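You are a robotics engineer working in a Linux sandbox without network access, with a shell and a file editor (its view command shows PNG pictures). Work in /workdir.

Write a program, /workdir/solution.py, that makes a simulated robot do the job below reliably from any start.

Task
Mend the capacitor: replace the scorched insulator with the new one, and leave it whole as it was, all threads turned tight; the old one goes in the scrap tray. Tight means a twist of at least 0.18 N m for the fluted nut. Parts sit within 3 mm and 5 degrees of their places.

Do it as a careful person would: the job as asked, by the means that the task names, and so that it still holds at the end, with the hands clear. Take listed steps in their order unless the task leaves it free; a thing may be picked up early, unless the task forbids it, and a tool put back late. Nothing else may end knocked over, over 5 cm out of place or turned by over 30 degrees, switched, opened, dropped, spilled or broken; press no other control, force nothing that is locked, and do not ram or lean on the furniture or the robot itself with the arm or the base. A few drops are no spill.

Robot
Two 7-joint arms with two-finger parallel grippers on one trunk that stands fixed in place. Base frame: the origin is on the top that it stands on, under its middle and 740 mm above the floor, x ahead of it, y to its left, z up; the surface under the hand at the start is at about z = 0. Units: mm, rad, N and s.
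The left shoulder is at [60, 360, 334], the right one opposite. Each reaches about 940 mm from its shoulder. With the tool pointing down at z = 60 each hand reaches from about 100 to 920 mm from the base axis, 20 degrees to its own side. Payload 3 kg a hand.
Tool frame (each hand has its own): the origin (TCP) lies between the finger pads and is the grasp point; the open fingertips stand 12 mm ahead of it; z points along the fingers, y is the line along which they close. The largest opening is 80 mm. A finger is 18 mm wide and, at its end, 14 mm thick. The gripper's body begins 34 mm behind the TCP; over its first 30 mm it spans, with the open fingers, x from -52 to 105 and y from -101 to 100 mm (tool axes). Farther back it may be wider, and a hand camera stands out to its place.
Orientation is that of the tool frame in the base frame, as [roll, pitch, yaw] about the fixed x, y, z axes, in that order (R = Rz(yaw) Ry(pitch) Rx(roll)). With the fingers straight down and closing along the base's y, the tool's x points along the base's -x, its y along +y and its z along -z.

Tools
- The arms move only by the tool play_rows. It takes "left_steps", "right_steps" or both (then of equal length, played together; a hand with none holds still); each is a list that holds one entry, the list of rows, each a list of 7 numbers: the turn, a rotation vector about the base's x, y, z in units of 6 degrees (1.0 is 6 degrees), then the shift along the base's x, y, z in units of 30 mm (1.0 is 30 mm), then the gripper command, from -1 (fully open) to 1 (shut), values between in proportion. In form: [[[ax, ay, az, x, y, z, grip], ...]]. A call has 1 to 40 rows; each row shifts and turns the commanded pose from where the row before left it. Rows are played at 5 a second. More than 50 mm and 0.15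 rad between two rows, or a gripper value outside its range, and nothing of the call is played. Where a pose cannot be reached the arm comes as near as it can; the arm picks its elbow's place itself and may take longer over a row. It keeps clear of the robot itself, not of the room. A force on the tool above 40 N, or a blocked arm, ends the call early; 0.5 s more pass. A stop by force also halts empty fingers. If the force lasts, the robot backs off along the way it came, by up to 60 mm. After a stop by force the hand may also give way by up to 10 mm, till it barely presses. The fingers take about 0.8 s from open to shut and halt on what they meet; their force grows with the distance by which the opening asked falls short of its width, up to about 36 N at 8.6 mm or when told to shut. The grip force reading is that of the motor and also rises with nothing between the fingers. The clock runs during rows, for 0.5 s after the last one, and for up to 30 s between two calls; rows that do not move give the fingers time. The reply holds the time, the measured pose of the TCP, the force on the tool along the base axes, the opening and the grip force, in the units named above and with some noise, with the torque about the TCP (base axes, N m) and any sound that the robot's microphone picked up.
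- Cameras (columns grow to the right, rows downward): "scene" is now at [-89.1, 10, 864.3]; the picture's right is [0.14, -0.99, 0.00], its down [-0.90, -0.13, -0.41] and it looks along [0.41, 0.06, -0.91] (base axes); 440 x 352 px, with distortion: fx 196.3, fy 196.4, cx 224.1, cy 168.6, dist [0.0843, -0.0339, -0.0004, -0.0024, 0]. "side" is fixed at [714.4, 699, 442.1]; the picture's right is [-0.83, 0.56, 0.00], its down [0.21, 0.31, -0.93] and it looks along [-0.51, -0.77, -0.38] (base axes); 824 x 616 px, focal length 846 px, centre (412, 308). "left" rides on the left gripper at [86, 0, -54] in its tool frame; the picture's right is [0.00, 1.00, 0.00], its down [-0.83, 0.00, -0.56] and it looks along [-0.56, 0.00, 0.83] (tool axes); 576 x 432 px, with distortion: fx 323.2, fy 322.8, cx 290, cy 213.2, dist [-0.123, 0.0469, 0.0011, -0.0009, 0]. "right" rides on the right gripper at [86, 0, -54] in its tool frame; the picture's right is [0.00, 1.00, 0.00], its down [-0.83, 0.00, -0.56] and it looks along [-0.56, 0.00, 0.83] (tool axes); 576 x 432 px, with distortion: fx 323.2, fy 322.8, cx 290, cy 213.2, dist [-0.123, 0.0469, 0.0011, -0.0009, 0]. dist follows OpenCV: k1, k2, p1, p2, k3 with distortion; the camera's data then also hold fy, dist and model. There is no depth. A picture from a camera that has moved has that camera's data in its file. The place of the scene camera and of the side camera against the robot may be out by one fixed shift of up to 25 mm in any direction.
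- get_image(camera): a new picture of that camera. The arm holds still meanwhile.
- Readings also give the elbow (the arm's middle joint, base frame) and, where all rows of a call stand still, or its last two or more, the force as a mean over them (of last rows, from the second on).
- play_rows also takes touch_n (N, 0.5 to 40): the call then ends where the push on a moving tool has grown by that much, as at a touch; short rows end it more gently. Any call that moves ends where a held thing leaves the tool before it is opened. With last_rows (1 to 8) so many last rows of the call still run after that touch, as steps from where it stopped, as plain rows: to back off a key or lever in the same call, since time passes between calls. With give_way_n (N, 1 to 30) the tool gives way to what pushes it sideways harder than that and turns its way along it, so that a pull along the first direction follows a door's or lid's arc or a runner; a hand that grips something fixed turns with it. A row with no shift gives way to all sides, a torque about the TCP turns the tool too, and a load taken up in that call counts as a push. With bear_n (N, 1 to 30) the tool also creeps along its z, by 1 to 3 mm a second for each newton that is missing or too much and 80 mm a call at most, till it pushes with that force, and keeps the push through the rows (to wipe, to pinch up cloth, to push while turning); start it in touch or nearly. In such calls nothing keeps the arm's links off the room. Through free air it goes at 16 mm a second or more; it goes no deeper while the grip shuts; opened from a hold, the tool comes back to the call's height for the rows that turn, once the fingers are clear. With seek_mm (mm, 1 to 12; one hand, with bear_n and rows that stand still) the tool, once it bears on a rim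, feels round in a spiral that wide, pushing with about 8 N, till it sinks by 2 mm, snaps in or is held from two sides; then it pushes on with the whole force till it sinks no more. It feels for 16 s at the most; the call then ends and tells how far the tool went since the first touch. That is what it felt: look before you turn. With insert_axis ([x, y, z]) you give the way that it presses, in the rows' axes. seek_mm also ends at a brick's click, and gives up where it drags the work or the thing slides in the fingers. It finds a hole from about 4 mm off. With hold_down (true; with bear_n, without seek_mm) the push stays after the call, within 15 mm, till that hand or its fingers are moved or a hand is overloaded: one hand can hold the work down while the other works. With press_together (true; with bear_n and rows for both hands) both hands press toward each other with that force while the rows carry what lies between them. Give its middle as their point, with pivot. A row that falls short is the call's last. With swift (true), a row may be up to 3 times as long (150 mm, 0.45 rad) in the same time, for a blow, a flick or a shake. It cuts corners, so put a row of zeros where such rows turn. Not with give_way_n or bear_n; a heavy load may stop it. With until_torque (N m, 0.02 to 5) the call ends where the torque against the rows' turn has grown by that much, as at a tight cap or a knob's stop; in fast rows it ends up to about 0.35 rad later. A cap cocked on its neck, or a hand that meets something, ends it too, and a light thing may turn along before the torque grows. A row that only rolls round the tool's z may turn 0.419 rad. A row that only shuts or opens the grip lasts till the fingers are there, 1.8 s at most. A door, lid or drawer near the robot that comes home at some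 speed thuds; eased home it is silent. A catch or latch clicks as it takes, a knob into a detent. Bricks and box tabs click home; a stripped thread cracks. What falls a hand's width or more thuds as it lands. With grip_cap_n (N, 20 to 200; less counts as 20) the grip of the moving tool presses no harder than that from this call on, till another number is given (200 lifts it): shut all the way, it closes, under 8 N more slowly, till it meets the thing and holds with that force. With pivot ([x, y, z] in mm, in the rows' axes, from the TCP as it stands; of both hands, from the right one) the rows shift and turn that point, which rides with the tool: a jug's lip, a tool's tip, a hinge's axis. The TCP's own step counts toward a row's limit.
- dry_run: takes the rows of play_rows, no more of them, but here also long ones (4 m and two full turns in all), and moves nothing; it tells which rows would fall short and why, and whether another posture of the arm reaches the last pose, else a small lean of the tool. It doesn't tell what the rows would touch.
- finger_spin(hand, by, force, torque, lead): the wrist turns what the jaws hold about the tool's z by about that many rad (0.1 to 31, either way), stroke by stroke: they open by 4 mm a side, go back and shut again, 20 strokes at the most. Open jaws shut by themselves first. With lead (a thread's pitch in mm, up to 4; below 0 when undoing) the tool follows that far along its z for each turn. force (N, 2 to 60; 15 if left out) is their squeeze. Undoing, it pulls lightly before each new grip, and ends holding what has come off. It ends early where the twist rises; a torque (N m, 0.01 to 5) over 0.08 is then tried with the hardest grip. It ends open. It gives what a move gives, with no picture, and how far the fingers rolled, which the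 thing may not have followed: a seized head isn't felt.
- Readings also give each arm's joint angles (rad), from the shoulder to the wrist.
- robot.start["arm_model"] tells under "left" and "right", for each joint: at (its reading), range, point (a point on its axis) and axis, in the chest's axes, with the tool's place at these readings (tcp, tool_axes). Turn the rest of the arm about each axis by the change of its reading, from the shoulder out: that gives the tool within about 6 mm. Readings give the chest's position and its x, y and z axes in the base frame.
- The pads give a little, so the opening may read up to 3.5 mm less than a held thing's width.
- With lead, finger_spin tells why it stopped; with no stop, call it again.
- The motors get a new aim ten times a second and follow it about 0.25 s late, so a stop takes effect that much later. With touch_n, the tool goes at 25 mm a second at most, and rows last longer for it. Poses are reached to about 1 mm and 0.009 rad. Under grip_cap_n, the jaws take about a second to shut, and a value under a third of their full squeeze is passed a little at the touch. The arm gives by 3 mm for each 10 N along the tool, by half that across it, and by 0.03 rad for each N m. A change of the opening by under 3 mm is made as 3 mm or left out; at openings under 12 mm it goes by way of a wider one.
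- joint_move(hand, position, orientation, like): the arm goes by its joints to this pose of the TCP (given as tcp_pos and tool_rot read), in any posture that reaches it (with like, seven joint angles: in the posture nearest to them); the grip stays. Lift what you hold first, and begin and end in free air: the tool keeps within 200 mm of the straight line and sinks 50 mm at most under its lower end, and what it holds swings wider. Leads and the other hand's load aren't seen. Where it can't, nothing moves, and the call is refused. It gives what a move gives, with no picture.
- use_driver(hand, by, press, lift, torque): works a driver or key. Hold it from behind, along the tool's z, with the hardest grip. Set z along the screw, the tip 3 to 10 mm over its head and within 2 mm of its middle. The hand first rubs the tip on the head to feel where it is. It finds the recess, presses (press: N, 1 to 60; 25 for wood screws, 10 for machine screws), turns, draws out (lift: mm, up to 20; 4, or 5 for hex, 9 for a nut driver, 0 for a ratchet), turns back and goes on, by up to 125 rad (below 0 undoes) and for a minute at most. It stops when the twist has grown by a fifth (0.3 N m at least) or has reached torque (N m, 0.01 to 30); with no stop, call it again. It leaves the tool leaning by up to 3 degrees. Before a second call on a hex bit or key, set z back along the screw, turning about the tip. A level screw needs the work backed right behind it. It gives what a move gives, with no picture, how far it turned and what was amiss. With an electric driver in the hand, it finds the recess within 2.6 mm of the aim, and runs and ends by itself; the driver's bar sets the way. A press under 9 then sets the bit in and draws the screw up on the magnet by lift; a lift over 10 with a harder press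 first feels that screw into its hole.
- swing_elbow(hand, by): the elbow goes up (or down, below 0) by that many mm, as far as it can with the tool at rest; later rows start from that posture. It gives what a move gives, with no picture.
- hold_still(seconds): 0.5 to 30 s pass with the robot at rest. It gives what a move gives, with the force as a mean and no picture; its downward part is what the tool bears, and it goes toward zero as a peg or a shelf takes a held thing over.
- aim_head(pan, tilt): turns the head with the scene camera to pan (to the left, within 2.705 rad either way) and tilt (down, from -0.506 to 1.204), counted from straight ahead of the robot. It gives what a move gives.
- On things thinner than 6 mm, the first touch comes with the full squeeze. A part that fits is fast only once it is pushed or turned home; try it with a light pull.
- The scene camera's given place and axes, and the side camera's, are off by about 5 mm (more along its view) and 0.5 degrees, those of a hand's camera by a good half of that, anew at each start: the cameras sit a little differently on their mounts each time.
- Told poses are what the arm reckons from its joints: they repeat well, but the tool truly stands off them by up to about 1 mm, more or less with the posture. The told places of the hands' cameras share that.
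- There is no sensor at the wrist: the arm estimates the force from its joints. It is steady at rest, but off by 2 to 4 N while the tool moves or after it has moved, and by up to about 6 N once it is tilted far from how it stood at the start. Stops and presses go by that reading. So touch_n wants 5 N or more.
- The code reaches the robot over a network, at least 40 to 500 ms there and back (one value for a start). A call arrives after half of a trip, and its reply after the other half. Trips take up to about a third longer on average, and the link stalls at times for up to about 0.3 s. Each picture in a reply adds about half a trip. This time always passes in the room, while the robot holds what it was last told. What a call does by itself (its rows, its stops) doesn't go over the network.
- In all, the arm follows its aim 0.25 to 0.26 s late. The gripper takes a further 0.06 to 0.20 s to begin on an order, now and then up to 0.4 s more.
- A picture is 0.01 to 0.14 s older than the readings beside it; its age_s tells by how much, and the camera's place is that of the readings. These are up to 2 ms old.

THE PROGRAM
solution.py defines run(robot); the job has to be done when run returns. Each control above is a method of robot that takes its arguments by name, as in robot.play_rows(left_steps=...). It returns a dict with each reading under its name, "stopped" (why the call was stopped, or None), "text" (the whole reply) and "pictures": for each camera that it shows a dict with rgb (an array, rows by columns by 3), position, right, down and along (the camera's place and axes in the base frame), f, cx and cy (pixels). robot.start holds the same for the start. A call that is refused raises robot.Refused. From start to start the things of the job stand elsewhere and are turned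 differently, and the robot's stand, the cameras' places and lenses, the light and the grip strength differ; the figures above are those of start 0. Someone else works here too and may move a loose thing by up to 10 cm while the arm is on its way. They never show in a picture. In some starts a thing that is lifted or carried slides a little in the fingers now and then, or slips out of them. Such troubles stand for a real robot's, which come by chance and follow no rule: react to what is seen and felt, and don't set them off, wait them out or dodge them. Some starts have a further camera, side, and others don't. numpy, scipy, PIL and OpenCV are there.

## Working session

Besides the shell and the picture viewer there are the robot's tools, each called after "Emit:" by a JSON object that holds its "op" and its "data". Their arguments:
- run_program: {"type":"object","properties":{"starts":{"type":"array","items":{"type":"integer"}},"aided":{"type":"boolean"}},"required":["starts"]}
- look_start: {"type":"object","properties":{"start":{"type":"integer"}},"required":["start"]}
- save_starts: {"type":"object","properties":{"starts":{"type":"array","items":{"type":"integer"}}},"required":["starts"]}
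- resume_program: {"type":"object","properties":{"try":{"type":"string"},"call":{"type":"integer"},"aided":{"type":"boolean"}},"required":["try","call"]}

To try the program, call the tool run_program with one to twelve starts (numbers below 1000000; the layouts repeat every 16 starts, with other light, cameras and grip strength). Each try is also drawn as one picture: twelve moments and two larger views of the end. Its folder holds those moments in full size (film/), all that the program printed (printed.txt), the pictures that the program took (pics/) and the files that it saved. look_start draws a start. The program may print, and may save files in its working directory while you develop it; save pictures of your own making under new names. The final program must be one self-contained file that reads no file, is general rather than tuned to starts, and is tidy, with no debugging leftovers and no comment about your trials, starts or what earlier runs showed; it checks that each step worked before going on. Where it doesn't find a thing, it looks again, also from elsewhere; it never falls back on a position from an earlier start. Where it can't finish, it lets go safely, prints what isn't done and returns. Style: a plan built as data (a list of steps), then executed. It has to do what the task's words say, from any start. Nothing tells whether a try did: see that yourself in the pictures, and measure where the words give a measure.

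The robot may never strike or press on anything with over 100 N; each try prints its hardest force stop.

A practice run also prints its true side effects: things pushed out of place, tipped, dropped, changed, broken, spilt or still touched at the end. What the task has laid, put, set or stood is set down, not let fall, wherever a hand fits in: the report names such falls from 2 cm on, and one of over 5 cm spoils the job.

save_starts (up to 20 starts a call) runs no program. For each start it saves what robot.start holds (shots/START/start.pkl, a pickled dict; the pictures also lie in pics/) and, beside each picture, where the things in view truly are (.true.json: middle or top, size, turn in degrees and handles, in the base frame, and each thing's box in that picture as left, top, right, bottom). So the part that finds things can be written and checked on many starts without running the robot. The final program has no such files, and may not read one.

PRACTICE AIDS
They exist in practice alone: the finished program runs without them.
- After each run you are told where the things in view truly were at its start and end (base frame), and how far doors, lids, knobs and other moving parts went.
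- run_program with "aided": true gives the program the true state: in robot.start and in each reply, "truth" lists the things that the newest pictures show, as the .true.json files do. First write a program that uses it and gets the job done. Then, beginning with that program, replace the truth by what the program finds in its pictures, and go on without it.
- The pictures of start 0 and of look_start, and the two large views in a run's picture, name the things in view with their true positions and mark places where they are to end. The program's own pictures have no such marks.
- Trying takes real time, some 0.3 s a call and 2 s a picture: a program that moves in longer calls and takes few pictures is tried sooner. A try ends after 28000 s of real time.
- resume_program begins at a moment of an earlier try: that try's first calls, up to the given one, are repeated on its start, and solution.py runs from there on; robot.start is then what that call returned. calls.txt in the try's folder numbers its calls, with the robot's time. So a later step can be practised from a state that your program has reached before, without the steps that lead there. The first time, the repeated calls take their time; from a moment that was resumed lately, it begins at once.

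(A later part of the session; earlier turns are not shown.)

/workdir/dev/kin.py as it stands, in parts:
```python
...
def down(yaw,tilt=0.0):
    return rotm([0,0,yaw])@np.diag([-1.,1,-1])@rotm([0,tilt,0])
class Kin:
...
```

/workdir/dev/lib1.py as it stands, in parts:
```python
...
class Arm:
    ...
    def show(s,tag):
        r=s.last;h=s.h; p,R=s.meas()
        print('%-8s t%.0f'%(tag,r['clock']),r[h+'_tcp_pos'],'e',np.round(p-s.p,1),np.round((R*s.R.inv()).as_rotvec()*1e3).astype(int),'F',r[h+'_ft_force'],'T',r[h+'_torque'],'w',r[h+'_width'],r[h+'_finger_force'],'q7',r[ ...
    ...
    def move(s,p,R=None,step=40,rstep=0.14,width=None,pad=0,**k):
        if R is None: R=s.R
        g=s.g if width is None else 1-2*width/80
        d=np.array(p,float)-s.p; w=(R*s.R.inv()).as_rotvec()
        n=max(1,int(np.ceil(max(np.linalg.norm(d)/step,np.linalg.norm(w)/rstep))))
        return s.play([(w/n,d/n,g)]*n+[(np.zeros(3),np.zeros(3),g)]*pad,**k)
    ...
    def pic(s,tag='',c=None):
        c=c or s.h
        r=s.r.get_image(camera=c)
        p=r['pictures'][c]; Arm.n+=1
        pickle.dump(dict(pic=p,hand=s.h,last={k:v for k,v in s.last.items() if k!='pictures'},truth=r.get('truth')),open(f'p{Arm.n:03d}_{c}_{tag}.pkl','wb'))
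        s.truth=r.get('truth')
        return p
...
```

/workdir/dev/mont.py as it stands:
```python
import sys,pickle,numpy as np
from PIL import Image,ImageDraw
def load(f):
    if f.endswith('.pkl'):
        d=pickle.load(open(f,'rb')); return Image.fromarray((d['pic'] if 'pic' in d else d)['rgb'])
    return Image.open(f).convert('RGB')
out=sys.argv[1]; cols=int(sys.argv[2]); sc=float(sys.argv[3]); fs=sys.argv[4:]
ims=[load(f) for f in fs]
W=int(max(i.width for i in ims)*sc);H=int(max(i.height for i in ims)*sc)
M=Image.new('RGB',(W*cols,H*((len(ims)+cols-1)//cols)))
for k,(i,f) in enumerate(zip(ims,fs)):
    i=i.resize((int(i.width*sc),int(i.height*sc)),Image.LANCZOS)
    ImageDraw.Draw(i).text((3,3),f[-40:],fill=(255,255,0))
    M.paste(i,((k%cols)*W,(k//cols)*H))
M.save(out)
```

View /workdir/runs/009_start2/film.png

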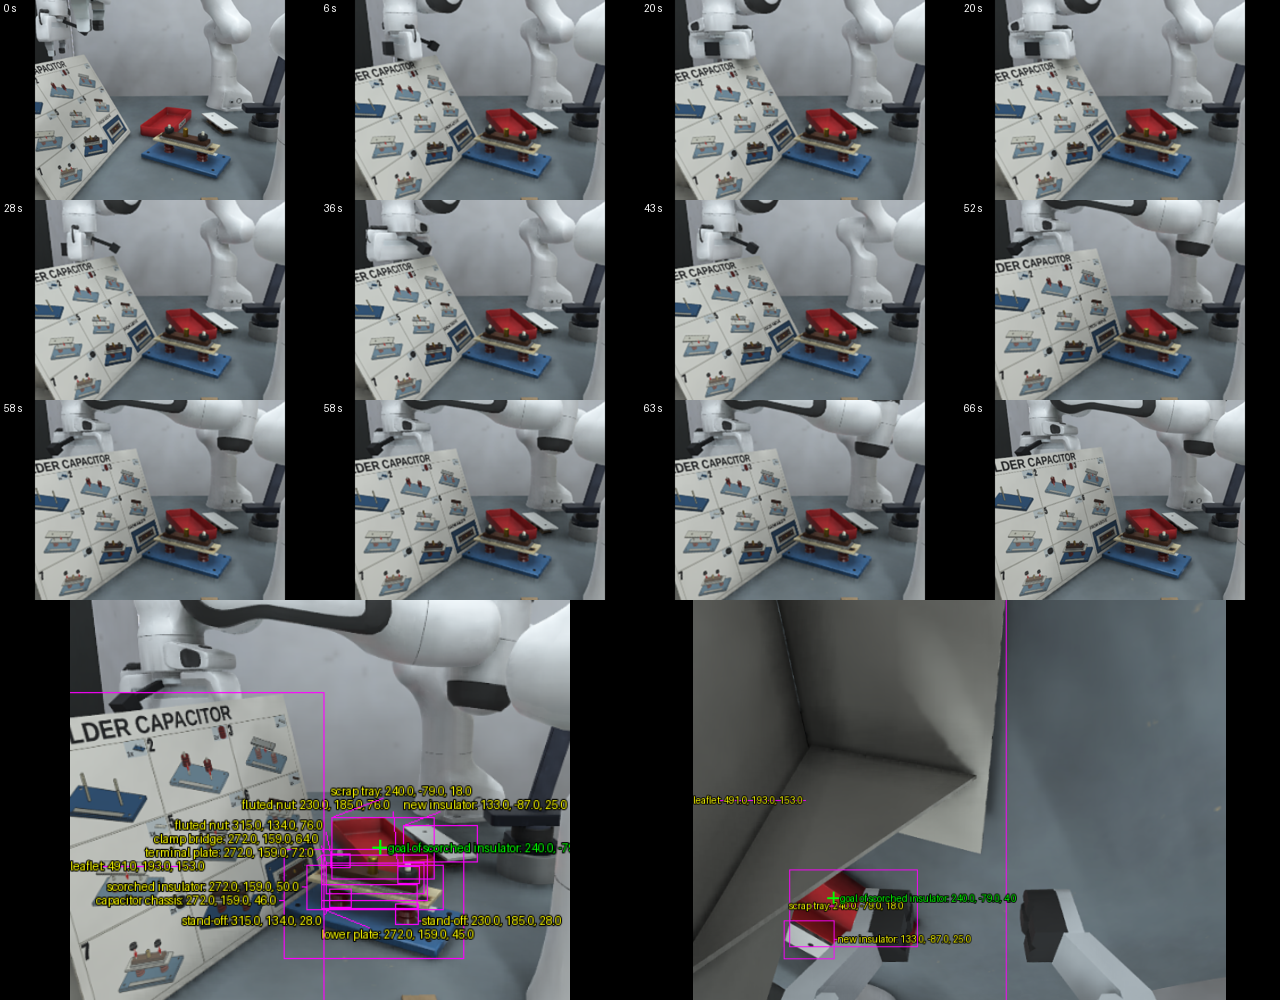

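```bash
cd /workdir; cat > dev/layouts.py <<'E'
import pickle, json, glob, numpy as np, cv2
S=0.42
def px(x,y): return (int((760-y)*S*0.72),int((850-x)*S*0.72))
tiles=[]
for s in range(16):
    st=pickle.load(open(f'shots/{s}/start.pkl','rb'))
    T={}
    for f in sorted(glob.glob(f'shots/{s}/pics/*.true.json')):
        j=json.load(open(f)); j=j if isinstance(j,list) else j.get('things',j)
        for t in j: T[(t['name'],tuple(t.get('centre',t.get('top',[0]))))]=t
    im=np.full((290,430,3),255,np.uint8)
    for t in T.values():
        c=t.get('centre'); sz=t['size']; a=np.radians(t.get('yaw',0))
        R=np.array([[np.cos(a),-np.sin(a)],[np.sin(a),np.cos(a)]])
        P=np.array([[1,1],[1,-1],[-1,-1],[-1,1]])*np.array(sz[:2])/2@R.T+c[:2]
        col={'scrap tray':(0,0,255),'leaflet':(0,150,0),'new insulator':(200,0,200),'capacitor chassis':(255,0,0)}.get(t['name'],(150,150,150))
        cv2.polylines(im,[np.array([px(*p) for p in P])],True,col,1)
    for h in('left','right'):
        p=st[h+'_tcp_pos']; cv2.drawMarker(im,px(*p[:2]),(0,0,0),cv2.MARKER_CROSS,8); cv2.putText(im,'%s%d'%(h[0],p[2]),px(*p[:2]),0,0.35,(0,0,0))
    for y in(360,-360): cv2.circle(im,px(60,y),int(80*S*.72),(0,0,0),1)
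    cv2.circle(im,px(60,-360),int(300*S*.72),(200,200,200),1);cv2.circle(im,px(60,-360),int(780*S*.72),(200,200,200),1)
    cv2.circle(im,px(0,0),int(50*S*.72),(0,0,0),1)
    cv2.putText(im,str(s),(5,15),0,0.5,(0,0,0)); cv2.rectangle(im,(0,0),(429,289),(0,0,0))
    tiles.append(im)
    if s==0: print(json.dumps(list(T.values()))[:3000]); print(st.keys())
cv2.imwrite('pics/layouts.png',np.vstack([np.hstack(tiles[i*4:i*4+4]) for i in range(4)]))
E
python3 dev/layouts.py
```

```text
Traceback (most recent call last):
  File "/workdir/dev/layouts.py", line 15, in <module>
    P=np.array([[1,1],[1,-1],[-1,-1],[-1,1]])*np.array(sz[:2])/2@R.T+c[:2]
                                                                     ~^^^^
TypeError: 'NoneType' object is not subscriptable
```

View /workdir/pics/layouts.png

```text
The path /workdir/pics/layouts.png does not exist. Please provide a valid path.
```

```bash
cd /workdir; python3 - <<'E'
import json,glob
for f in sorted(glob.glob('shots/0/pics/*.true.json'))[:2]:
    print(f); j=json.load(open(f))
    print(type(j)); 
    for t in (j if isinstance(j,list) else j['things']): print(t)
E
```

```text
shots/0/pics/000_left.true.json
<class 'dict'>
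{'name': 'capacitor chassis', 'centre': [302.0, 158.0, 46.0], 'size': [220.0, 110.0, 92.0], 'yaw': -61.0, 'tilt': 0, 'foot_top_z': [0.0, 92.0], 'box': [23, -11, 230, 85]}
{'name': 'stand-off', 'centre': [278.0, 202.0, 28.0], 'size': [29.0, 29.0, 28.0], 'yaw': -61.0, 'tilt': 0, 'foot_top_z': [14.0, 42.0]}
{'name': 'stand-off', 'centre': [326.0, 114.0, 28.0], 'size': [29.0, 29.0, 28.0], 'yaw': -61.0, 'tilt': 0, 'foot_top_z': [14.0, 42.0]}
{'name': 'lower plate', 'centre': [302.0, 158.0, 45.0], 'size': [140.0, 40.0, 6.0], 'yaw': -61.0, 'tilt': 0, 'foot_top_z': [42.0, 48.0]}
{'name': 'new insulator', 'centre': [202.0, -71.0, 25.0], 'size': [176.0, 54.0, 5.0], 'yaw': -80.0, 'tilt': 0, 'foot_top_z': [22.0, 27.0]}
{'name': 'terminal plate', 'centre': [302.0, 158.0, 72.0], 'size': [140.0, 40.0, 38.0], 'yaw': -61.0, 'tilt': 0, 'foot_top_z': [53.0, 91.0], 'box': [44, -8, 143, 44]}
{'name': 'clamp bridge', 'centre': [302.0, 158.0, 64.0], 'size': [132.0, 28.0, 10.0], 'yaw': -61.0, 'tilt': 0, 'foot_top_z': [59.0, 69.0], 'box': [58, -8, 127, 37]}
{'name': 'fluted nut', 'centre': [278.0, 202.0, 76.0], 'size': [26.0, 26.0, 14.0], 'yaw': -61.0, 'tilt': 0, 'foot_top_z': [69.0, 83.0]}
{'name': 'fluted nut', 'centre': [326.0, 114.0, 76.0], 'size': [26.0, 26.0, 14.0], 'yaw': -61.0, 'tilt': 0, 'foot_top_z': [69.0, 83.0], 'box': [45, -4, 81, 30]}
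{'name': 'scorched insulator', 'centre': [302.0, 158.0, 50.0], 'size': [176.0, 54.0, 5.0], 'yaw': -61.0, 'tilt': 0, 'foot_top_z': [48.0, 53.0], 'box': [31, -9, 160, 59]}
{'name': 'scrap', 'top': [357.0, -118.0, 4.0], 'size': [234.0, 104.0], 'yaw': -91.0}
{'name': 'leaflet', 'centre': [570.0, 94.0, 133.0], 'size': [420.0, 193.0, 265.0], 'yaw': -85.0, 'tilt': 0, 'foot_top_z': [0.0, 265.0], 'box': [-2, 120, 281, 389]}
{'name': 'plate rest', 'centre': [240.0, 400.0, 11.0], 'size': [130.0, 36.0, 22.0], 'yaw': -90.0, 'tilt': 0, 'foot_top_z': [0.0, 22.0]}
{'name': 'scrap tray', 'centre': [357.0, -118.0, 18.0], 'size': [240.0, 110.0, 35.0], 'yaw': -91.0, 'tilt': 0, 'foot_top_z': [0.0, 35.0], 'box': [-1, -1, 39, 100]}
shots/0/pics/000_right.true.json
<class 'dict'>
{'name': 'capacitor chassis', 'centre': [302.0, 158.0, 46.0], 'size': [220.0, 110.0, 92.0], 'yaw': -61.0, 'tilt': 0, 'foot_top_z': [0.0, 92.0]}
{'name': 'stand-off', 'centre': [278.0, 202.0, 28.0], 'size': [29.0, 29.0, 28.0], 'yaw': -61.0, 'tilt': 0, 'foot_top_z': [14.0, 42.0]}
{'name': 'stand-off', 'centre': [326.0, 114.0, 28.0], 'size': [29.0, 29.0, 28.0], 'yaw': -61.0, 'tilt': 0, 'foot_top_z': [14.0, 42.0]}
{'name': 'lower plate', 'centre': [302.0, 158.0, 45.0], 'size': [140.0, 40.0, 6.0], 'yaw': -61.0, 'tilt': 0, 'foot_top_z': [42.0, 48.0]}
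{'name': 'new insulator', 'centre': [202.0, -71.0, 25.0], 'size': [176.0, 54.0, 5.0], 'yaw': -80.0, 'tilt': 0, 'foot_top_z': [22.0, 27.0]}
{'name': 'terminal plate', 'centre': [302.0, 158.0, 72.0], 'size': [140.0, 40.0, 38.0], 'yaw': -61.0, 'tilt': 0, 'foot_top_z': [53.0, 91.0]}
{'name': 'clamp bridge', 'centre': [302.0, 158.0, 64.0], 'size': [132.0, 28.0, 10.0], 'yaw': -61.0, 'tilt': 0, 'foot_top_z': [59.0, 69.0]}
{'name': 'fluted nut', 'centre': [278.0, 202.0, 76.0], 'size': [26.0, 26.0, 14.0], 'yaw': -61.0, 'tilt': 0, 'foot_top_z': [69.0, 83.0]}
{'name': 'fluted nut', 'centre': [326.0, 114.0, 76.0], 'size': [26.0, 26.0, 14.0], 'yaw': -61.0, 'tilt': 0, 'foot_top_z': [69.0, 83.0]}
{'name': 'scorched insulator', 'centre': [302.0, 158.0, 50.0], 'size': [176.0, 54.0, 5.0], 'yaw': -61.0, 'tilt': 0, 'foot_top_z': [48.0, 53.0]}
{'name': 'scrap', 'top': [357.0, -118.0, 4.0], 'size': [234.0, 104.0], 'yaw': -91.0}
{'name': 'leaflet', 'centre': [570.0, 94.0, 133.0], 'size': [420.0, 193.0, 265.0], 'yaw': -85.0, 'tilt': 0, 'foot_top_z': [0.0, 265.0], 'box': [292, -12, 581, 225]}
{'name': 'plate rest', 'centre': [240.0, 400.0, 11.0], 'size': [130.0, 36.0, 22.0], 'yaw': -90.0, 'tilt': 0, 'foot_top_z': [0.0, 22.0]}
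{'name': 'scrap tray', 'centre': [357.0, -118.0, 18.0], 'size': [240.0, 110.0, 35.0], 'yaw': -91.0, 'tilt': 0, 'foot_top_z': [0.0, 35.0]}
```

```bash
cd /workdir; sed -i "s/c=t.get('centre'); sz/c=t.get('centre',t.get('top')); sz/; s/    if s==0: print.*//" dev/layouts.py; python3 dev/layouts.py
```

```text
(no output)
```

View /workdir/pics/layouts.png

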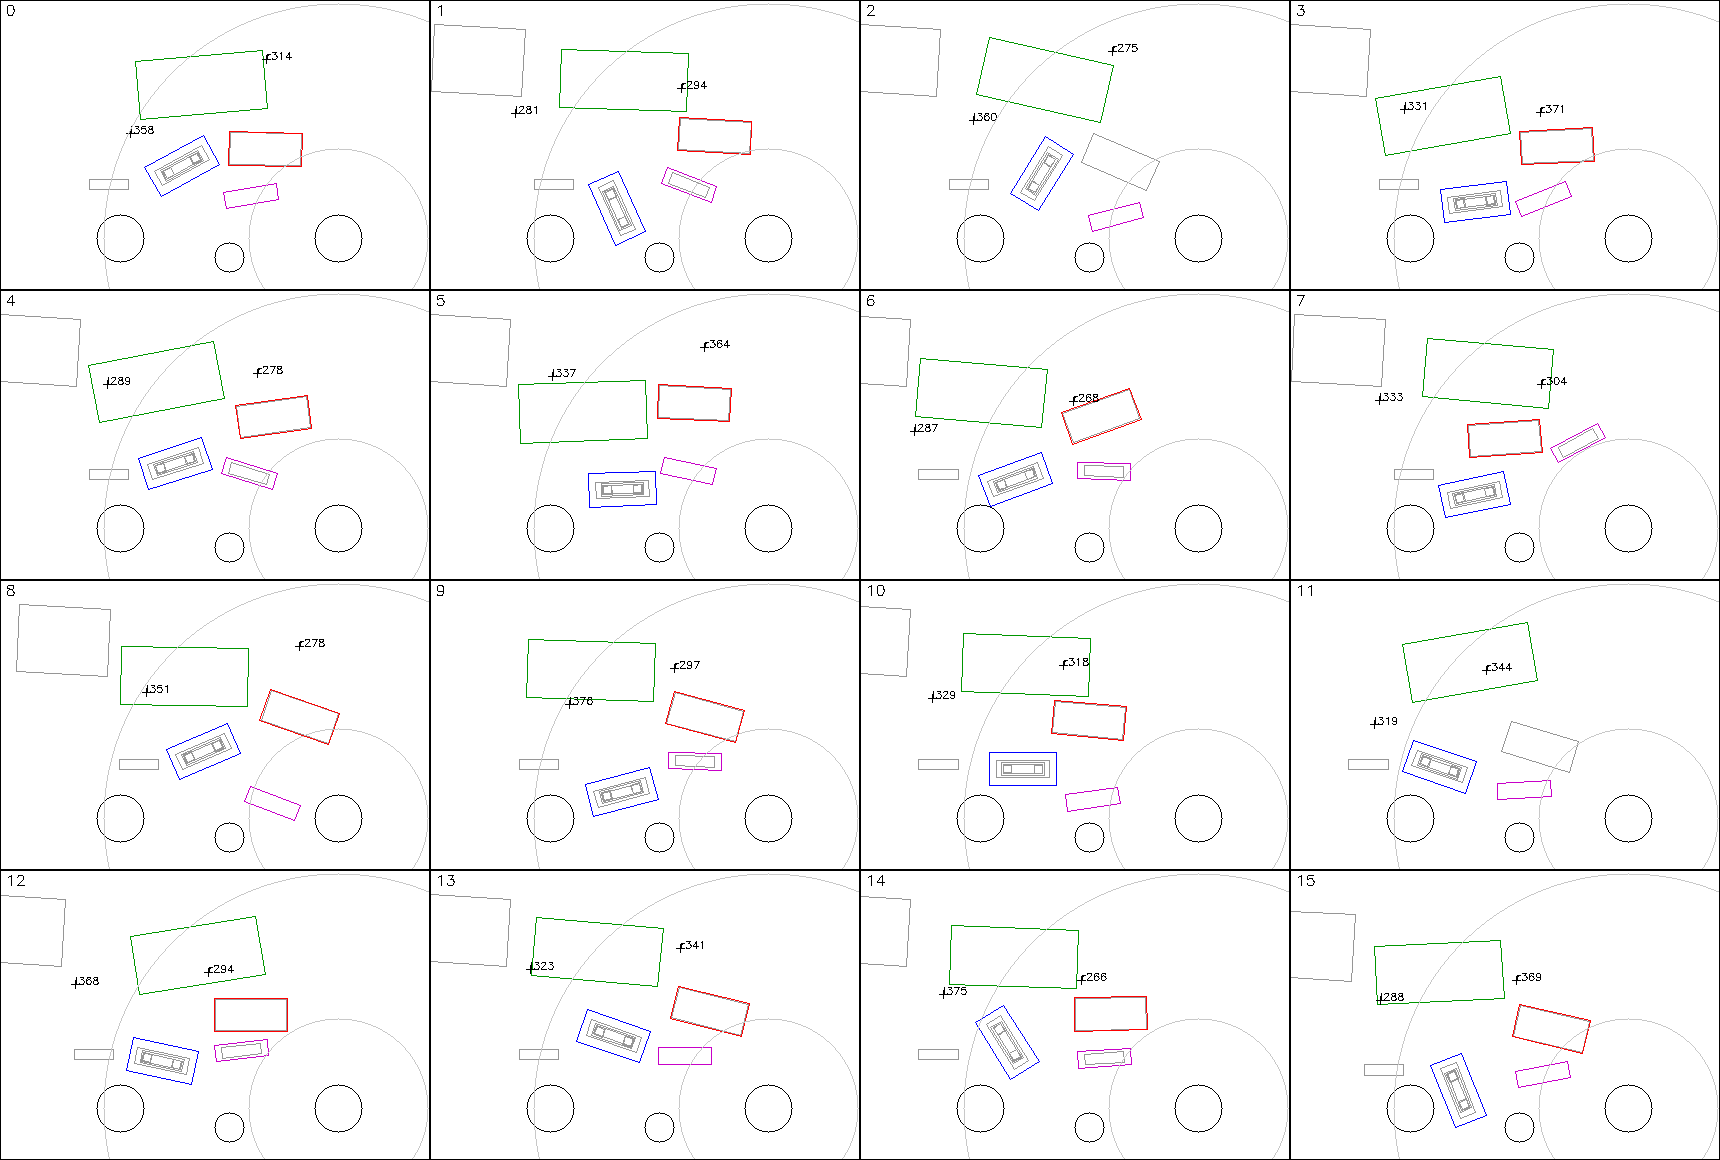

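```bash
cd /workdir; ls runs/005_start0/*.pkl runs/007_start0/*.pkl runs/002_start0/*.pkl | xargs -n1 basename | tr '\n' ' '; python3 dev/mont.py pics/m5.png 4 0.75 $(ls runs/005_start0/p*.pkl | head -16)
```

```text
p001_right_leaf.pkl p002_right_leaf.pkl p003_right_leaf.pkl p004_right_leaf.pkl p005_right_leaf.pkl p006_right_cap.pkl p007_right_cap.pkl p008_right_cap.pkl p009_side_.pkl p010_right_cap.pkl p011_right_cap.pkl p012_side_.pkl p013_right_g.pkl p014_side_.pkl p015_right_g.pkl p016_side_.pkl p017_right_g.pkl p018_side_.pkl p019_right_g.pkl p020_side_.pkl p021_right_g.pkl p022_side_.pkl p001_right_table.pkl p002_right_nut.pkl p003_right_atnut.pkl p004_right_off.pkl p005_right_held.pkl p006_right_parked.pkl p007_right_nut.pkl p008_right_atnut.pkl p009_right_off.pkl p010_right_held.pkl p011_right_parked.pkl p012_right_over.pkl p013_right_over.pkl p014_right_at.pkl p015_right_shut.pkl p016_right_held.pkl p017_side_held.pkl p018_right_carry.pkl p019_right_parked.pkl p020_right_parked.pkl p021_right_over.pkl p022_right_over.pkl p023_right_at.pkl p024_right_shut.pkl p025_right_held.pkl p026_side_held.pkl p027_right_carry.pkl p028_right_parked.pkl p029_right_parked.pkl p030_right_over.pkl p031_right_over.pkl p032_right_at.pkl p033_right_shut.pkl p034_right_held.pkl p035_side_held.pkl p036_right_carry.pkl p037_right_parked.pkl p038_right_parked.pkl p001_right_bare.pkl p002_right_bare.pkl p003_right_over.pkl p004_right_over.pkl p005_right_held.pkl p006_right_side.pkl p007_right_above.pkl p008_right_down.pkl p009_right_placed.pkl p010_right_over.pkl p011_right_over.pkl p012_right_held.pkl p013_right_side.pkl p014_right_above.pkl p015_right_down.pkl p016_right_placed.pkl p017_right_over.pkl p018_right_over.pkl p019_right_held.pkl p020_right_side.pkl p021_right_above.pkl p022_right_down.pkl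 p023_right_placed.pkl p024_right_held.pkl p025_right_above.pkl p026_right_down.pkl p027_right_tight.pkl p028_right_done.pkl p029_right_held.pkl p030_right_above.pkl p031_right_down.pkl p032_right_tight.pkl p033_right_done.pkl 
```

View /workdir/pics/m5.png

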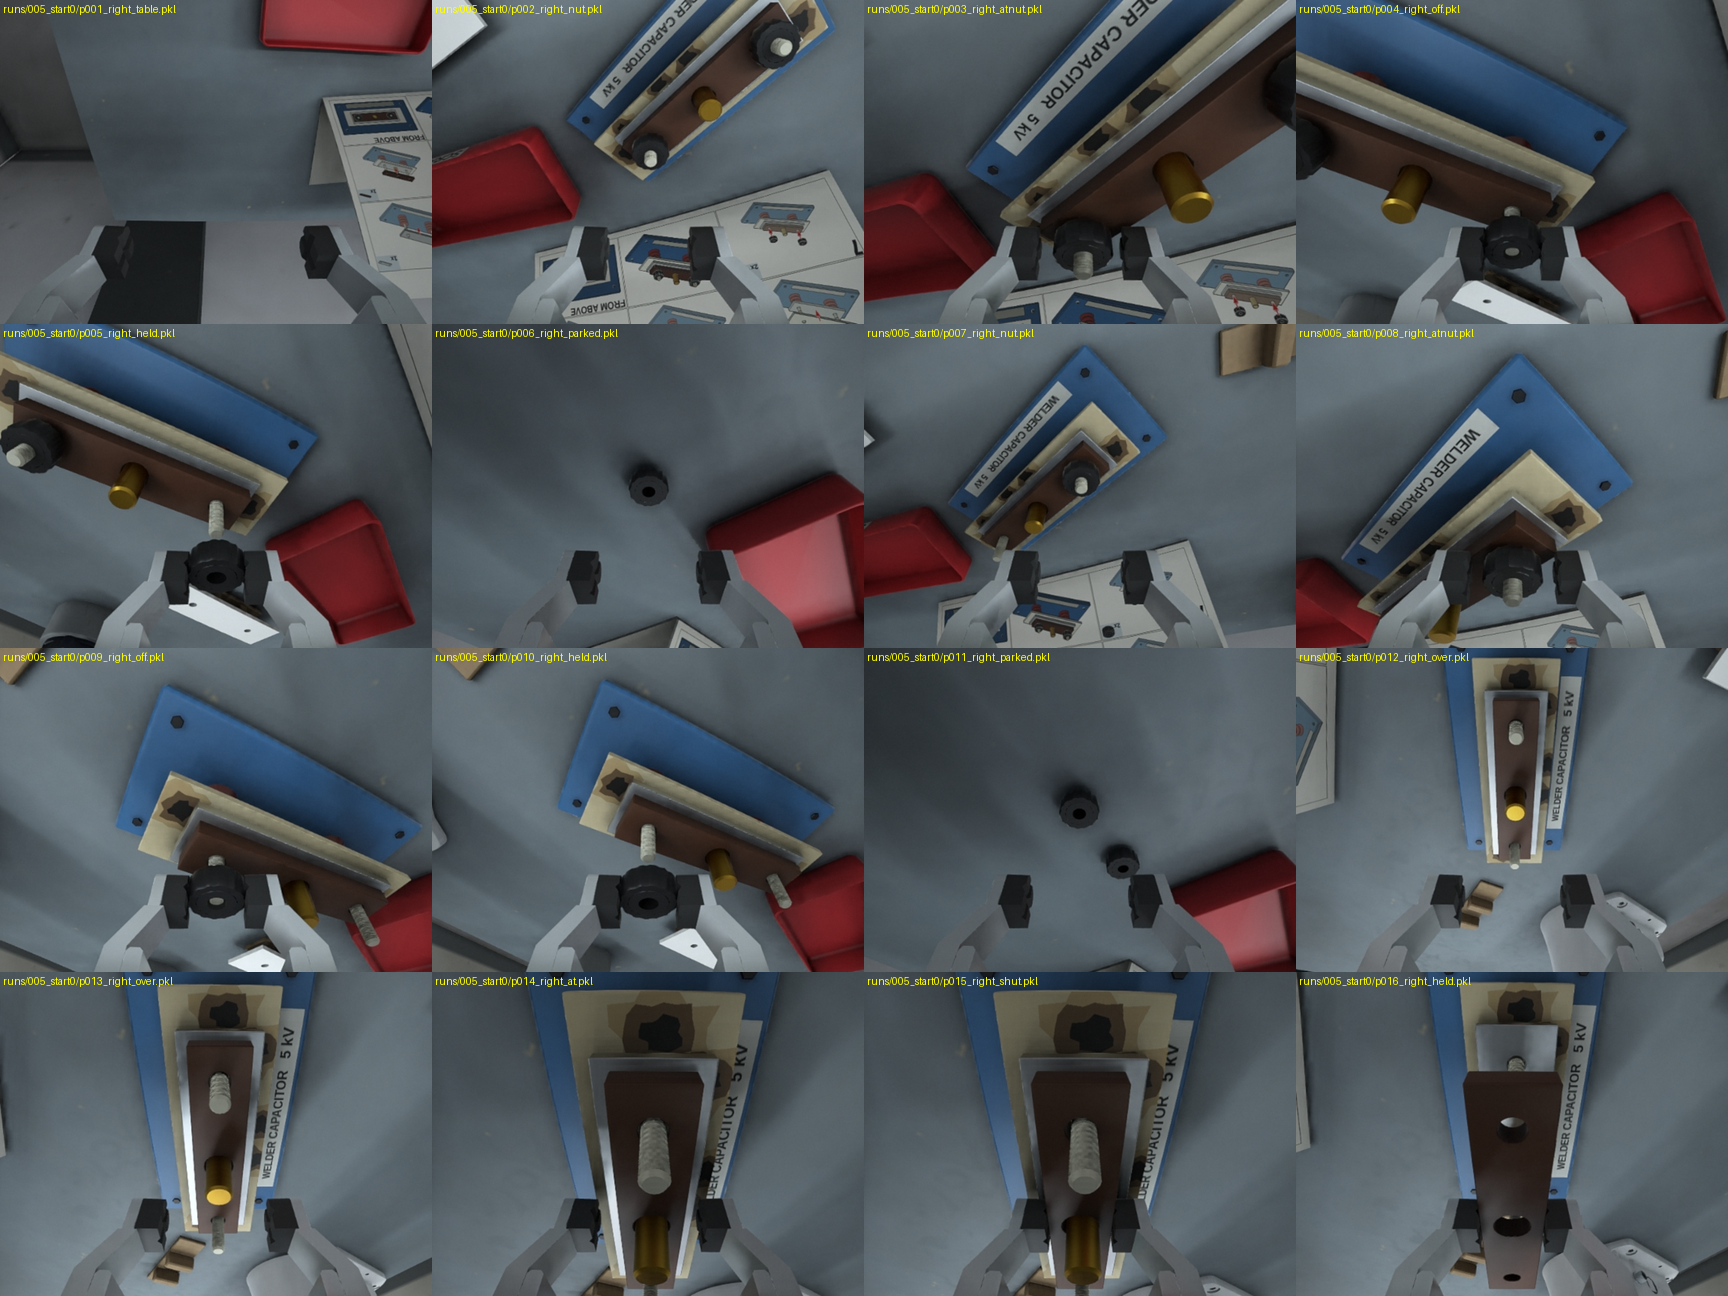

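```bash
cd /workdir; python3 dev/mont.py pics/m7.png 4 0.75 $(ls runs/007_start0/p*.pkl | sed -n '1p;3p;4p;5p;6p;7p;8p;10p;11p;12p;14p;15p;17p;21p;25p;26p')
```

```text
(no output)
```

View /workdir/pics/m7.png

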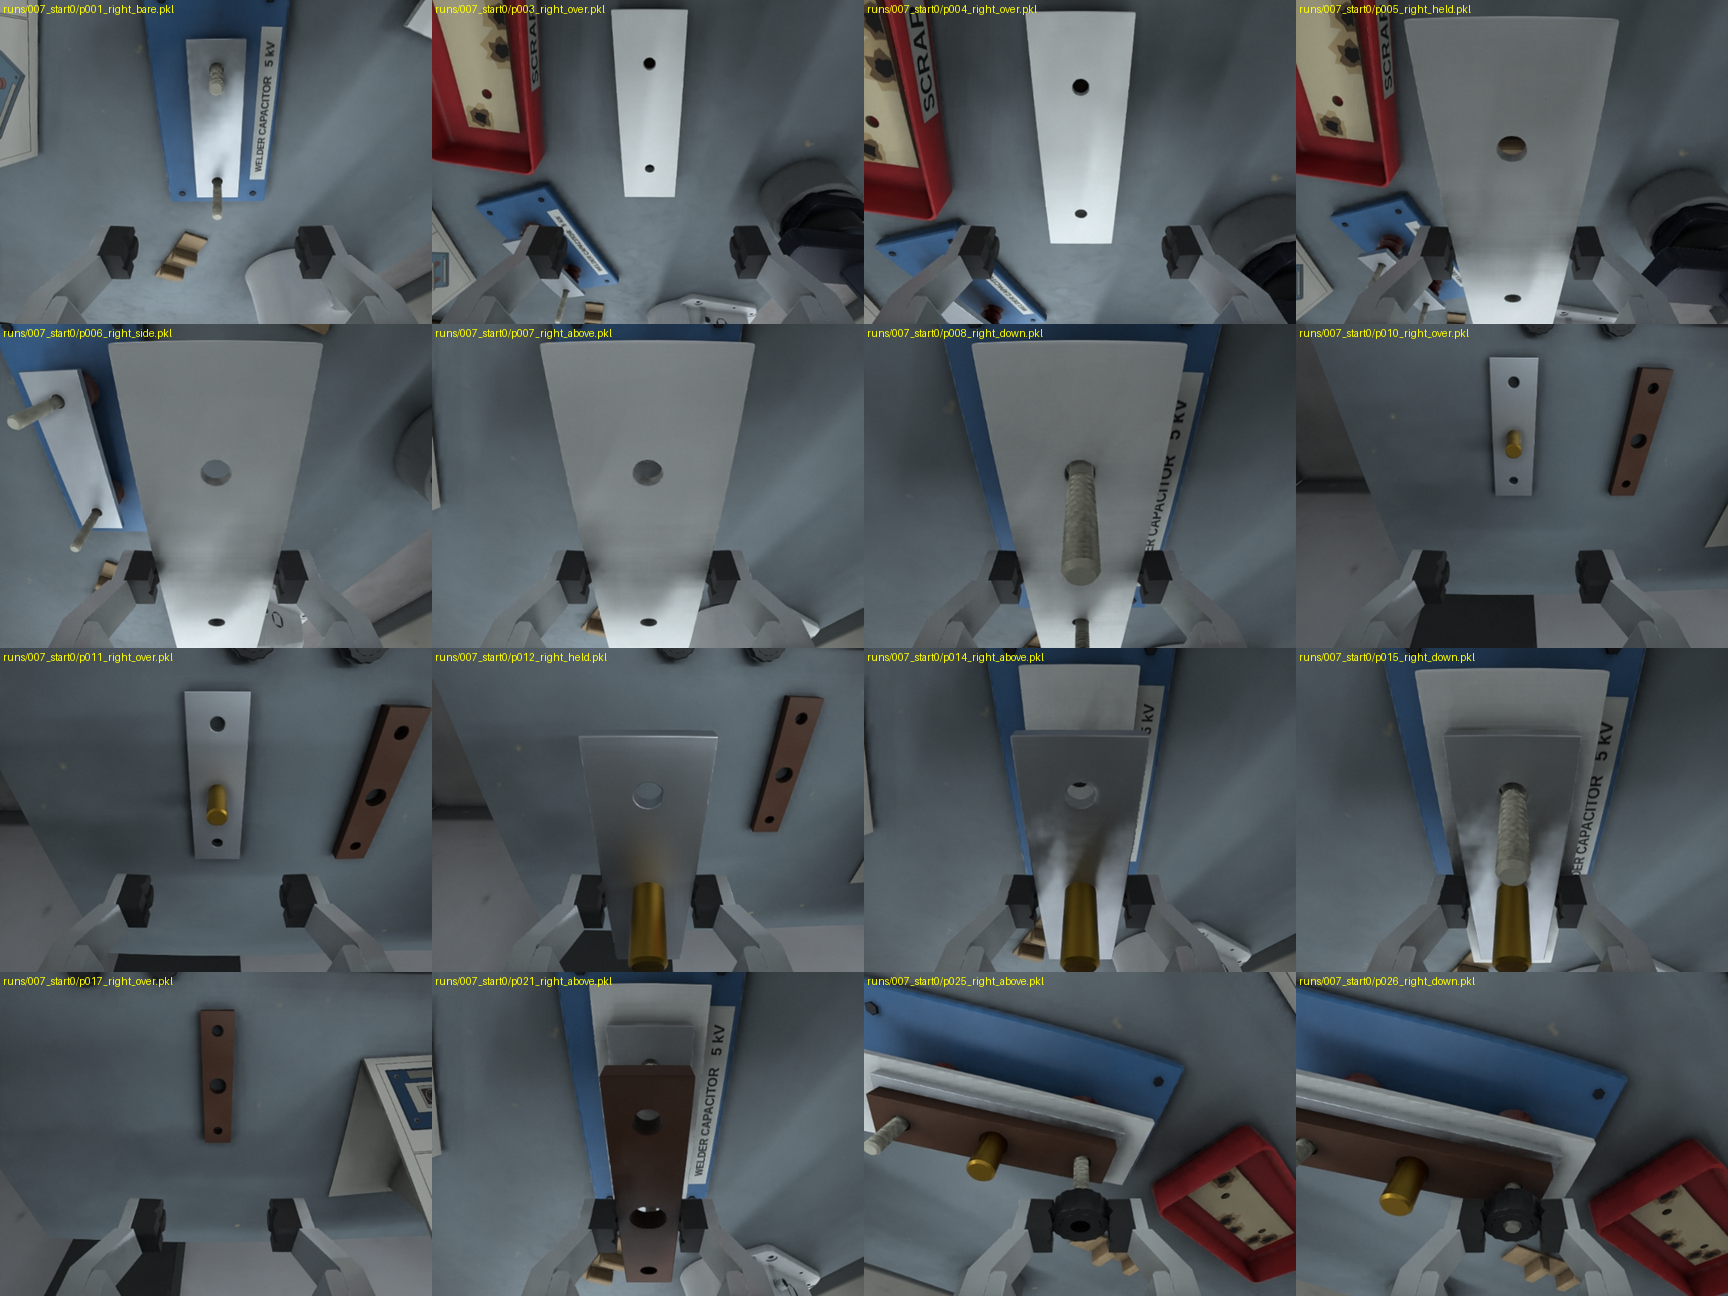

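```bash
cd /workdir; wc -l runs/00[346]*/printed.txt; cut -c1-260 runs/003_start0/printed.txt | head -70; ls runs/005_start0 | head -20; ls runs/005_start0/pics | head -5; cat runs/005_start0/pics/$(ls runs/005_start0/pics | grep json | head -1)
```

```text
   25 runs/003_start0/printed.txt
   38 runs/004_start0/printed.txt
   26 runs/006_start0/printed.txt
   89 total
a t 6.3 [326.6, 114.8, 150.1] [3.138, -0.004, -1.064] F [-1.1, 0.5, -0.2] T [0.16, -0.11, 0.24] w 48.0 0.0 q [0.712, 0.283, 0.344, 2.236, -0.159, 0.649, -0.906] stop None
a t 7.8 [325.5, 113.8, 110.5] [-3.136, 0.0, -1.065] F [1.4, -0.1, 0.0] T [0.14, 0.07, 0.23] w 48.0 0.1 q [0.731, 0.367, 0.316, 2.248, -0.22, 0.55, -0.862] stop None
a t 10.2 [327.4, 114.1, 82.7] [3.138, 0.004, -1.065] F [0.3, 1.7, 1.7] T [0.06, -0.06, 0.14] w 48.0 0.1 q [0.74, 0.436, 0.297, 2.231, -0.25, 0.506, -0.846] stop None
spin t 48.8 [325.7, 114.3, 84.3] [3.138, -0.003, -1.072] F [0.1, 0.1, 0.2] T [0.13, -0.1, 0.26] w 38.8 0.1 q [0.628, 0.452, 0.407, 2.225, -0.351, 0.531, -0.766] stop None
['fingers rolled: -6.283', 'strokes: 4']
[([278.0, 202.0, 76.0], -61.0, 0), ([326.0, 114.0, 77.0], -62.0, 0)]
spin t 86.2 [325.3, 114.6, 86.0] [3.136, -0.005, -1.066] F [0.5, -0.7, 1.9] T [0.22, 0.07, 0.18] w 38.8 0.0 q [0.56, 0.463, 0.473, 2.22, -0.405, 0.548, -0.733] stop None
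['fingers rolled: -6.283', 'strokes: 4']
[([278.0, 202.0, 76.0], -61.0, 0), ([326.0, 114.0, 78.0], -62.0, 0)]
spin t 125.0 [325.9, 113.6, 88.0] [3.128, -0.002, -1.059] F [1.0, 0.7, 2.1] T [-0.05, 0.13, 0.33] w 38.8 0.2 q [0.513, 0.469, 0.518, 2.217, -0.422, 0.564, -0.733] stop None
['fingers rolled: -6.283', 'strokes: 4']
[([278.0, 202.0, 76.0], -62.0, 0), ([326.0, 114.0, 80.0], -62.0, 0)]
spin t 162.4 [325.5, 114.2, 89.9] [3.115, 0.007, -1.059] F [-1.0, 0.2, -0.5] T [0.13, -0.24, 0.24] w 38.8 0.1 q [0.48, 0.476, 0.55, 2.211, -0.419, 0.578, -0.74] stop None
['fingers rolled: -6.283', 'strokes: 4']
[([278.0, 202.0, 76.0], -62.0, 0), ([326.0, 114.0, 81.0], -63.0, 0)]
spin t 199.9 [325.9, 113.8, 91.4] [3.103, 0.005, -1.065] F [0.0, 0.1, 1.5] T [0.09, -0.07, 0.1] w 38.8 0.1 q [0.461, 0.48, 0.571, 2.206, -0.415, 0.597, -0.742] stop None
['fingers rolled: -6.283', 'strokes: 4']
[([278.0, 202.0, 76.0], -62.0, 0), ([325.0, 114.0, 82.0], -65.0, 0)]
spin t 237.2 [326.2, 113.7, 93.2] [3.094, 0.01, -1.064] F [-1.4, 0.3, 0.8] T [0.1, -0.26, 0.32] w 38.4 0.1 q [0.447, 0.48, 0.585, 2.203, -0.407, 0.606, -0.75] stop None
['fingers rolled: -6.283', 'strokes: 4']
[([278.0, 202.0, 76.0], -62.0, 0), ([325.0, 114.0, 83.0], -70.0, 0)]
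spin t 247.1 [326.5, 113.9, 98.9] [-3.093, -0.005, 1.901] F [-0.2, -1.1, -1.4] T [0.29, -0.14, 0.2] w 24.4 27.9 q [-0.017, 0.777, 1.068, 2.154, -0.916, 0.836, -3.4] stop it has come off its thread and is still held
['fingers rolled: -2.967', 'strokes: 2', 'stopped: it has come off its thread and is still held']
[([278.0, 202.0, 76.0], -62.0, 0), ([326.0, 114.0, 89.0], 100.0, 5)]
up t 249.8 [327.1, 114.0, 129.2] [-3.093, -0.005, 1.901] F [-1.0, -0.7, -0.2] T [0.23, 0.06, 0.03] w 24.4 35.5 q [-0.07, 0.733, 1.141, 2.161, -0.857, 0.878, -3.431] stop None
calls.txt
film
film.png
p001_right_table.pkl
p002_right_nut.pkl
p003_right_atnut.pkl
p004_right_off.pkl
p005_right_held.pkl
p006_right_parked.pkl
p007_right_nut.pkl
p008_right_atnut.pkl
p009_right_off.pkl
p010_right_held.pkl
p011_right_parked.pkl
p012_right_over.pkl
p013_right_over.pkl
p014_right_at.pkl
p015_right_shut.pkl
p016_right_held.pkl
p017_side_held.pkl
000_left.json
000_left.png
000_right.json
000_right.png
000_scene.json
{"position": [322.7, 327.0, 412.4], "right": [-0.0015, 1.0, 0.0012], "down": [0.8261, 0.0004, 0.5635], "along": [0.5635, 0.0018, -0.8261], "f": 323.2, "cx": 290.0, "cy": 213.2, "fy": 322.8, "dist": [-0.123, 0.0469, 0.0011, -0.0009, 0], "model": "radial", "age_s": 0.013}
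```

```bash
cd /workdir; python3 - <<'E'
import pickle,json,glob,numpy as np
for s in range(16):
    T={}
    for f in sorted(glob.glob(f'shots/{s}/pics/*.true.json')):
        for t in json.load(open(f))['things']: T.setdefault(t['name'],t)
    g=lambda n:(tuple(int(v) for v in T[n]['centre'][:2])+(int(T[n]['yaw']),)) if n in T else None
    i=g('new insulator'); c=g('capacitor chassis')
    print(s,'cap',c,'ins',i,'rR %d'%np.hypot(i[0]-60,i[1]+360),'tray',g('scrap tray'),'leaf',g('leaflet'))
st=pickle.load(open('shots/0/start.pkl','rb'))
print(st['arm_model']['right'])
print({k:v for k,v in st['pictures']['right'].items() if k!='rgb'})
E
```

```text
0 cap (302, 158, -61) ins (202, -71, -80) rR 322 tray (357, -118, -91) leaf (570, 94, -85)
1 cap (161, 142, -156) ins (238, -97, -111) rR 317 tray (400, -182, -93) leaf (584, 117, -92)
2 cap (275, 159, -32) ins (133, -87, -75) rR 282 tray None leaf (585, 149, -103)
3 cap (182, 147, -83) ins (192, -78, -68) rR 311 tray (366, -123, -87) leaf (466, 253, -80)
4 cap (276, 180, -72) ins (243, -64, -107) rR 348 tray (430, -145, -82) leaf (545, 242, -79)
5 cap (191, 123, -88) ins (250, -95, -102) rR 326 tray (475, -114, -93) leaf (447, 254, -88)
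6 cap (223, 245, -70) ins (251, -47, -92) rR 366 tray (433, -38, -70) leaf (510, 359, -95)
7 cap (173, 149, -78) ins (344, -193, -62) rR 329 tray (359, 50, -86) leaf (574, 105, -95)
8 cap (283, 87, -67) ins (110, -142, -111) rR 223 tray (397, -231, -109) leaf (531, 149, -91)
9 cap (148, 126, -75) ins (251, -116, -92) rR 309 tray (396, -150, -105) leaf (551, 228, -92)
10 cap (225, 221, -90) ins (125, -9, -82) rR 356 tray (386, 3, -95) leaf (569, 211, -92)
11 cap (233, 265, -109) ins (155, -14, -87) rR 358 tray None leaf (577, 166, -80)
12 cap (218, 224, -102) ins (253, -39, -84) rR 374 tray (370, -70, -90) leaf (567, 106, -81)
13 cap (300, 152, -109) ins (235, -82, -90) rR 328 tray (383, -166, -104) leaf (578, 207, -95)
14 cap (280, 273, -148) ins (228, -48, -86) rR 354 tray (374, -69, -89) leaf (562, 250, -92)
15 cap (121, 203, -158) ins (174, -77, -79) rR 305 tray (325, -104, -103) leaf (511, 267, -87)
{'at': [0.32411, 0.29618, 0.06388, 1.72072, -0.01972, 1.12556, 0.39392], 'range': [[-2.86234, 2.86234], [-1.72788, 1.72788], [-2.86234, 2.86234], [0.10472, 3.03687], [-2.86234, 2.86234], [-0.57596, 3.12414], [-3.64774, 2.07694]], 'point': [[60.0, -360.0, 0.0], [60.0, -360.0, 0.0], [147.5, -330.6, 302.3], [220.4, -300.6, 278.2], [573.9, -155.5, 187.2], [573.9, -155.5, 187.2], [655.1, -121.6, 80.1]], 'axis': [[0.0, 0.0, 1.0], [-0.3184, 0.948, 0.0], [0.2768, 0.093, 0.9564], [-0.3756, 0.9266, 0.0186], [0.8332, 0.3464, -0.431], [-0.3836, 0.9235, 0.0008], [-0.0007, 0.0006, -1.0]], 'slides': [False, False, False, False, False, False, False], 'tcp': [655.0, -121.6, -19.9], 'tool_axes': [[-1.0, 0.0003, 0.0007], [0.0003, 1.0, 0.0006], [-0.0007, 0.0006, -1.0]]}
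{'position': array([ 569.8, -122.1,  367.3]), 'right': array([-7.0e-04,  1.0e+00,  2.3e-03]), 'down': array([ 8.270e-01, -8.000e-04,  5.622e-01]), 'along': array([ 0.5622,  0.0022, -0.827 ]), 'f': 323.2, 'cx': 290.0, 'cy': 213.2, 'fy': 322.8, 'dist': array([-0.123 ,  0.0469,  0.0011, -0.0009,  0.    ]), 'model': 'radial', 'age_s': 0.04}
```

```bash
cd /workdir; cat > dev/exp10.py <<'E'
def run(robot):
    R=Arm(robot,'right'); L=Arm(robot,'left')
    T={}
    for t in robot.start['truth']: T.setdefault(t['name'],t)
    for A in (R,L): A.move([*A.p[:2],max(A.p[2],380)],pad=1)
    L.move([260,680,420],down(1.0),pad=1); L.show('park')
    R.move([330,-170,400],down(np.pi/2),pad=2); R.show('s1'); R.pic('s1')
    for t in R.truth: T.setdefault(t['name'],t)
    R.move([350,0,400],down(0.0),pad=2); R.show('s2'); R.pic('s2')
    for t in R.truth: T.setdefault(t['name'],t)
    R.move([330,160,400],down(-1.1),pad=2); R.show('s3'); R.pic('s3')
    for t in R.truth: T.setdefault(t['name'],t)
    print({k:(t.get('centre'),t['size'],t['yaw']) for k,t in T.items() if k in('capacitor chassis','new insulator','carton','leaflet') or 'cart' in k or 'box' in k})
    kin={h:Kin(robot.start['arm_model'][h],np.array(robot.start['chest position'])) for h in('left','right')}
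    def rows(A,path):
        p,Rr=A.p,A.R; out=[]
        for q,Rq in path:
            out.append([*map(float,np.degrees((Rq*Rr.inv()).as_rotvec())/6),*map(float,(np.array(q)-p)/30),-1.0]); p,Rr=np.array(q),Rq
        return out
    def dry(A,tag,path):
        try: r=robot.dry_run(**{A.h+'_steps':[rows(A,path)]}); print(tag,'|',r['text'].replace('\n',' / ')[:700]); return r
        except robot.Refused as e: print(tag,'refused',e)
    R.move([330,0,300],down(0.9),pad=2)
    ins=T['new insulator']; c=np.array(ins['centre']); a=np.radians(ins['yaw'])
    for y in (a+np.pi,a):
        r=dry(R,'insR %.2f'%y,[([330,0,300],down((0.9+y)/2)),([330,0,300],down(y))]+[([c[0],c[1],z],down(y)) for z in(200,150,100,70,50,33)])
    print([k for k in r])
    for y in (a,):
        dry(L,'insL %.2f'%y,[([450,450,400],down(0)),([400,100,400],down(y))]+[([c[0],c[1],z],down(y)) for z in(200,150,100,70,50,33)])
    cap=T['capacitor chassis']; c=np.array(cap['centre']); a=np.radians(cap['yaw'])
    for s in(-1,1):
        n=c[:2]+s*50*np.array([np.cos(a),np.sin(a)]); az=np.arctan2(n[1]+360,n[0]-60)
        for sg in(-1,1):
            y0=az+0.78
            dry(R,'nut %s %d'%(np.round(n),sg),[([*n,200],down(y0)),([*n,82],down(y0))]+[([*n,82],down(y0+sg*0.2*k)) for k in range(1,14)])
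    R.move([300,-60,250],down(np.radians(170)),pad=2); R.show('m1'); R.pic('mast')
    R.move([330,120,250],down(np.radians(140)),pad=2); R.show('m2'); R.pic('base')
E
cat dev/lib1.py > solution.py; sed -n '/^def rotm/,/^def rotv/p;/^class Kin/,$p' dev/kin.py >> solution.py; cat dev/exp10.py >> solution.py; python3 -c "import solution"
```

```text
(no output)
```

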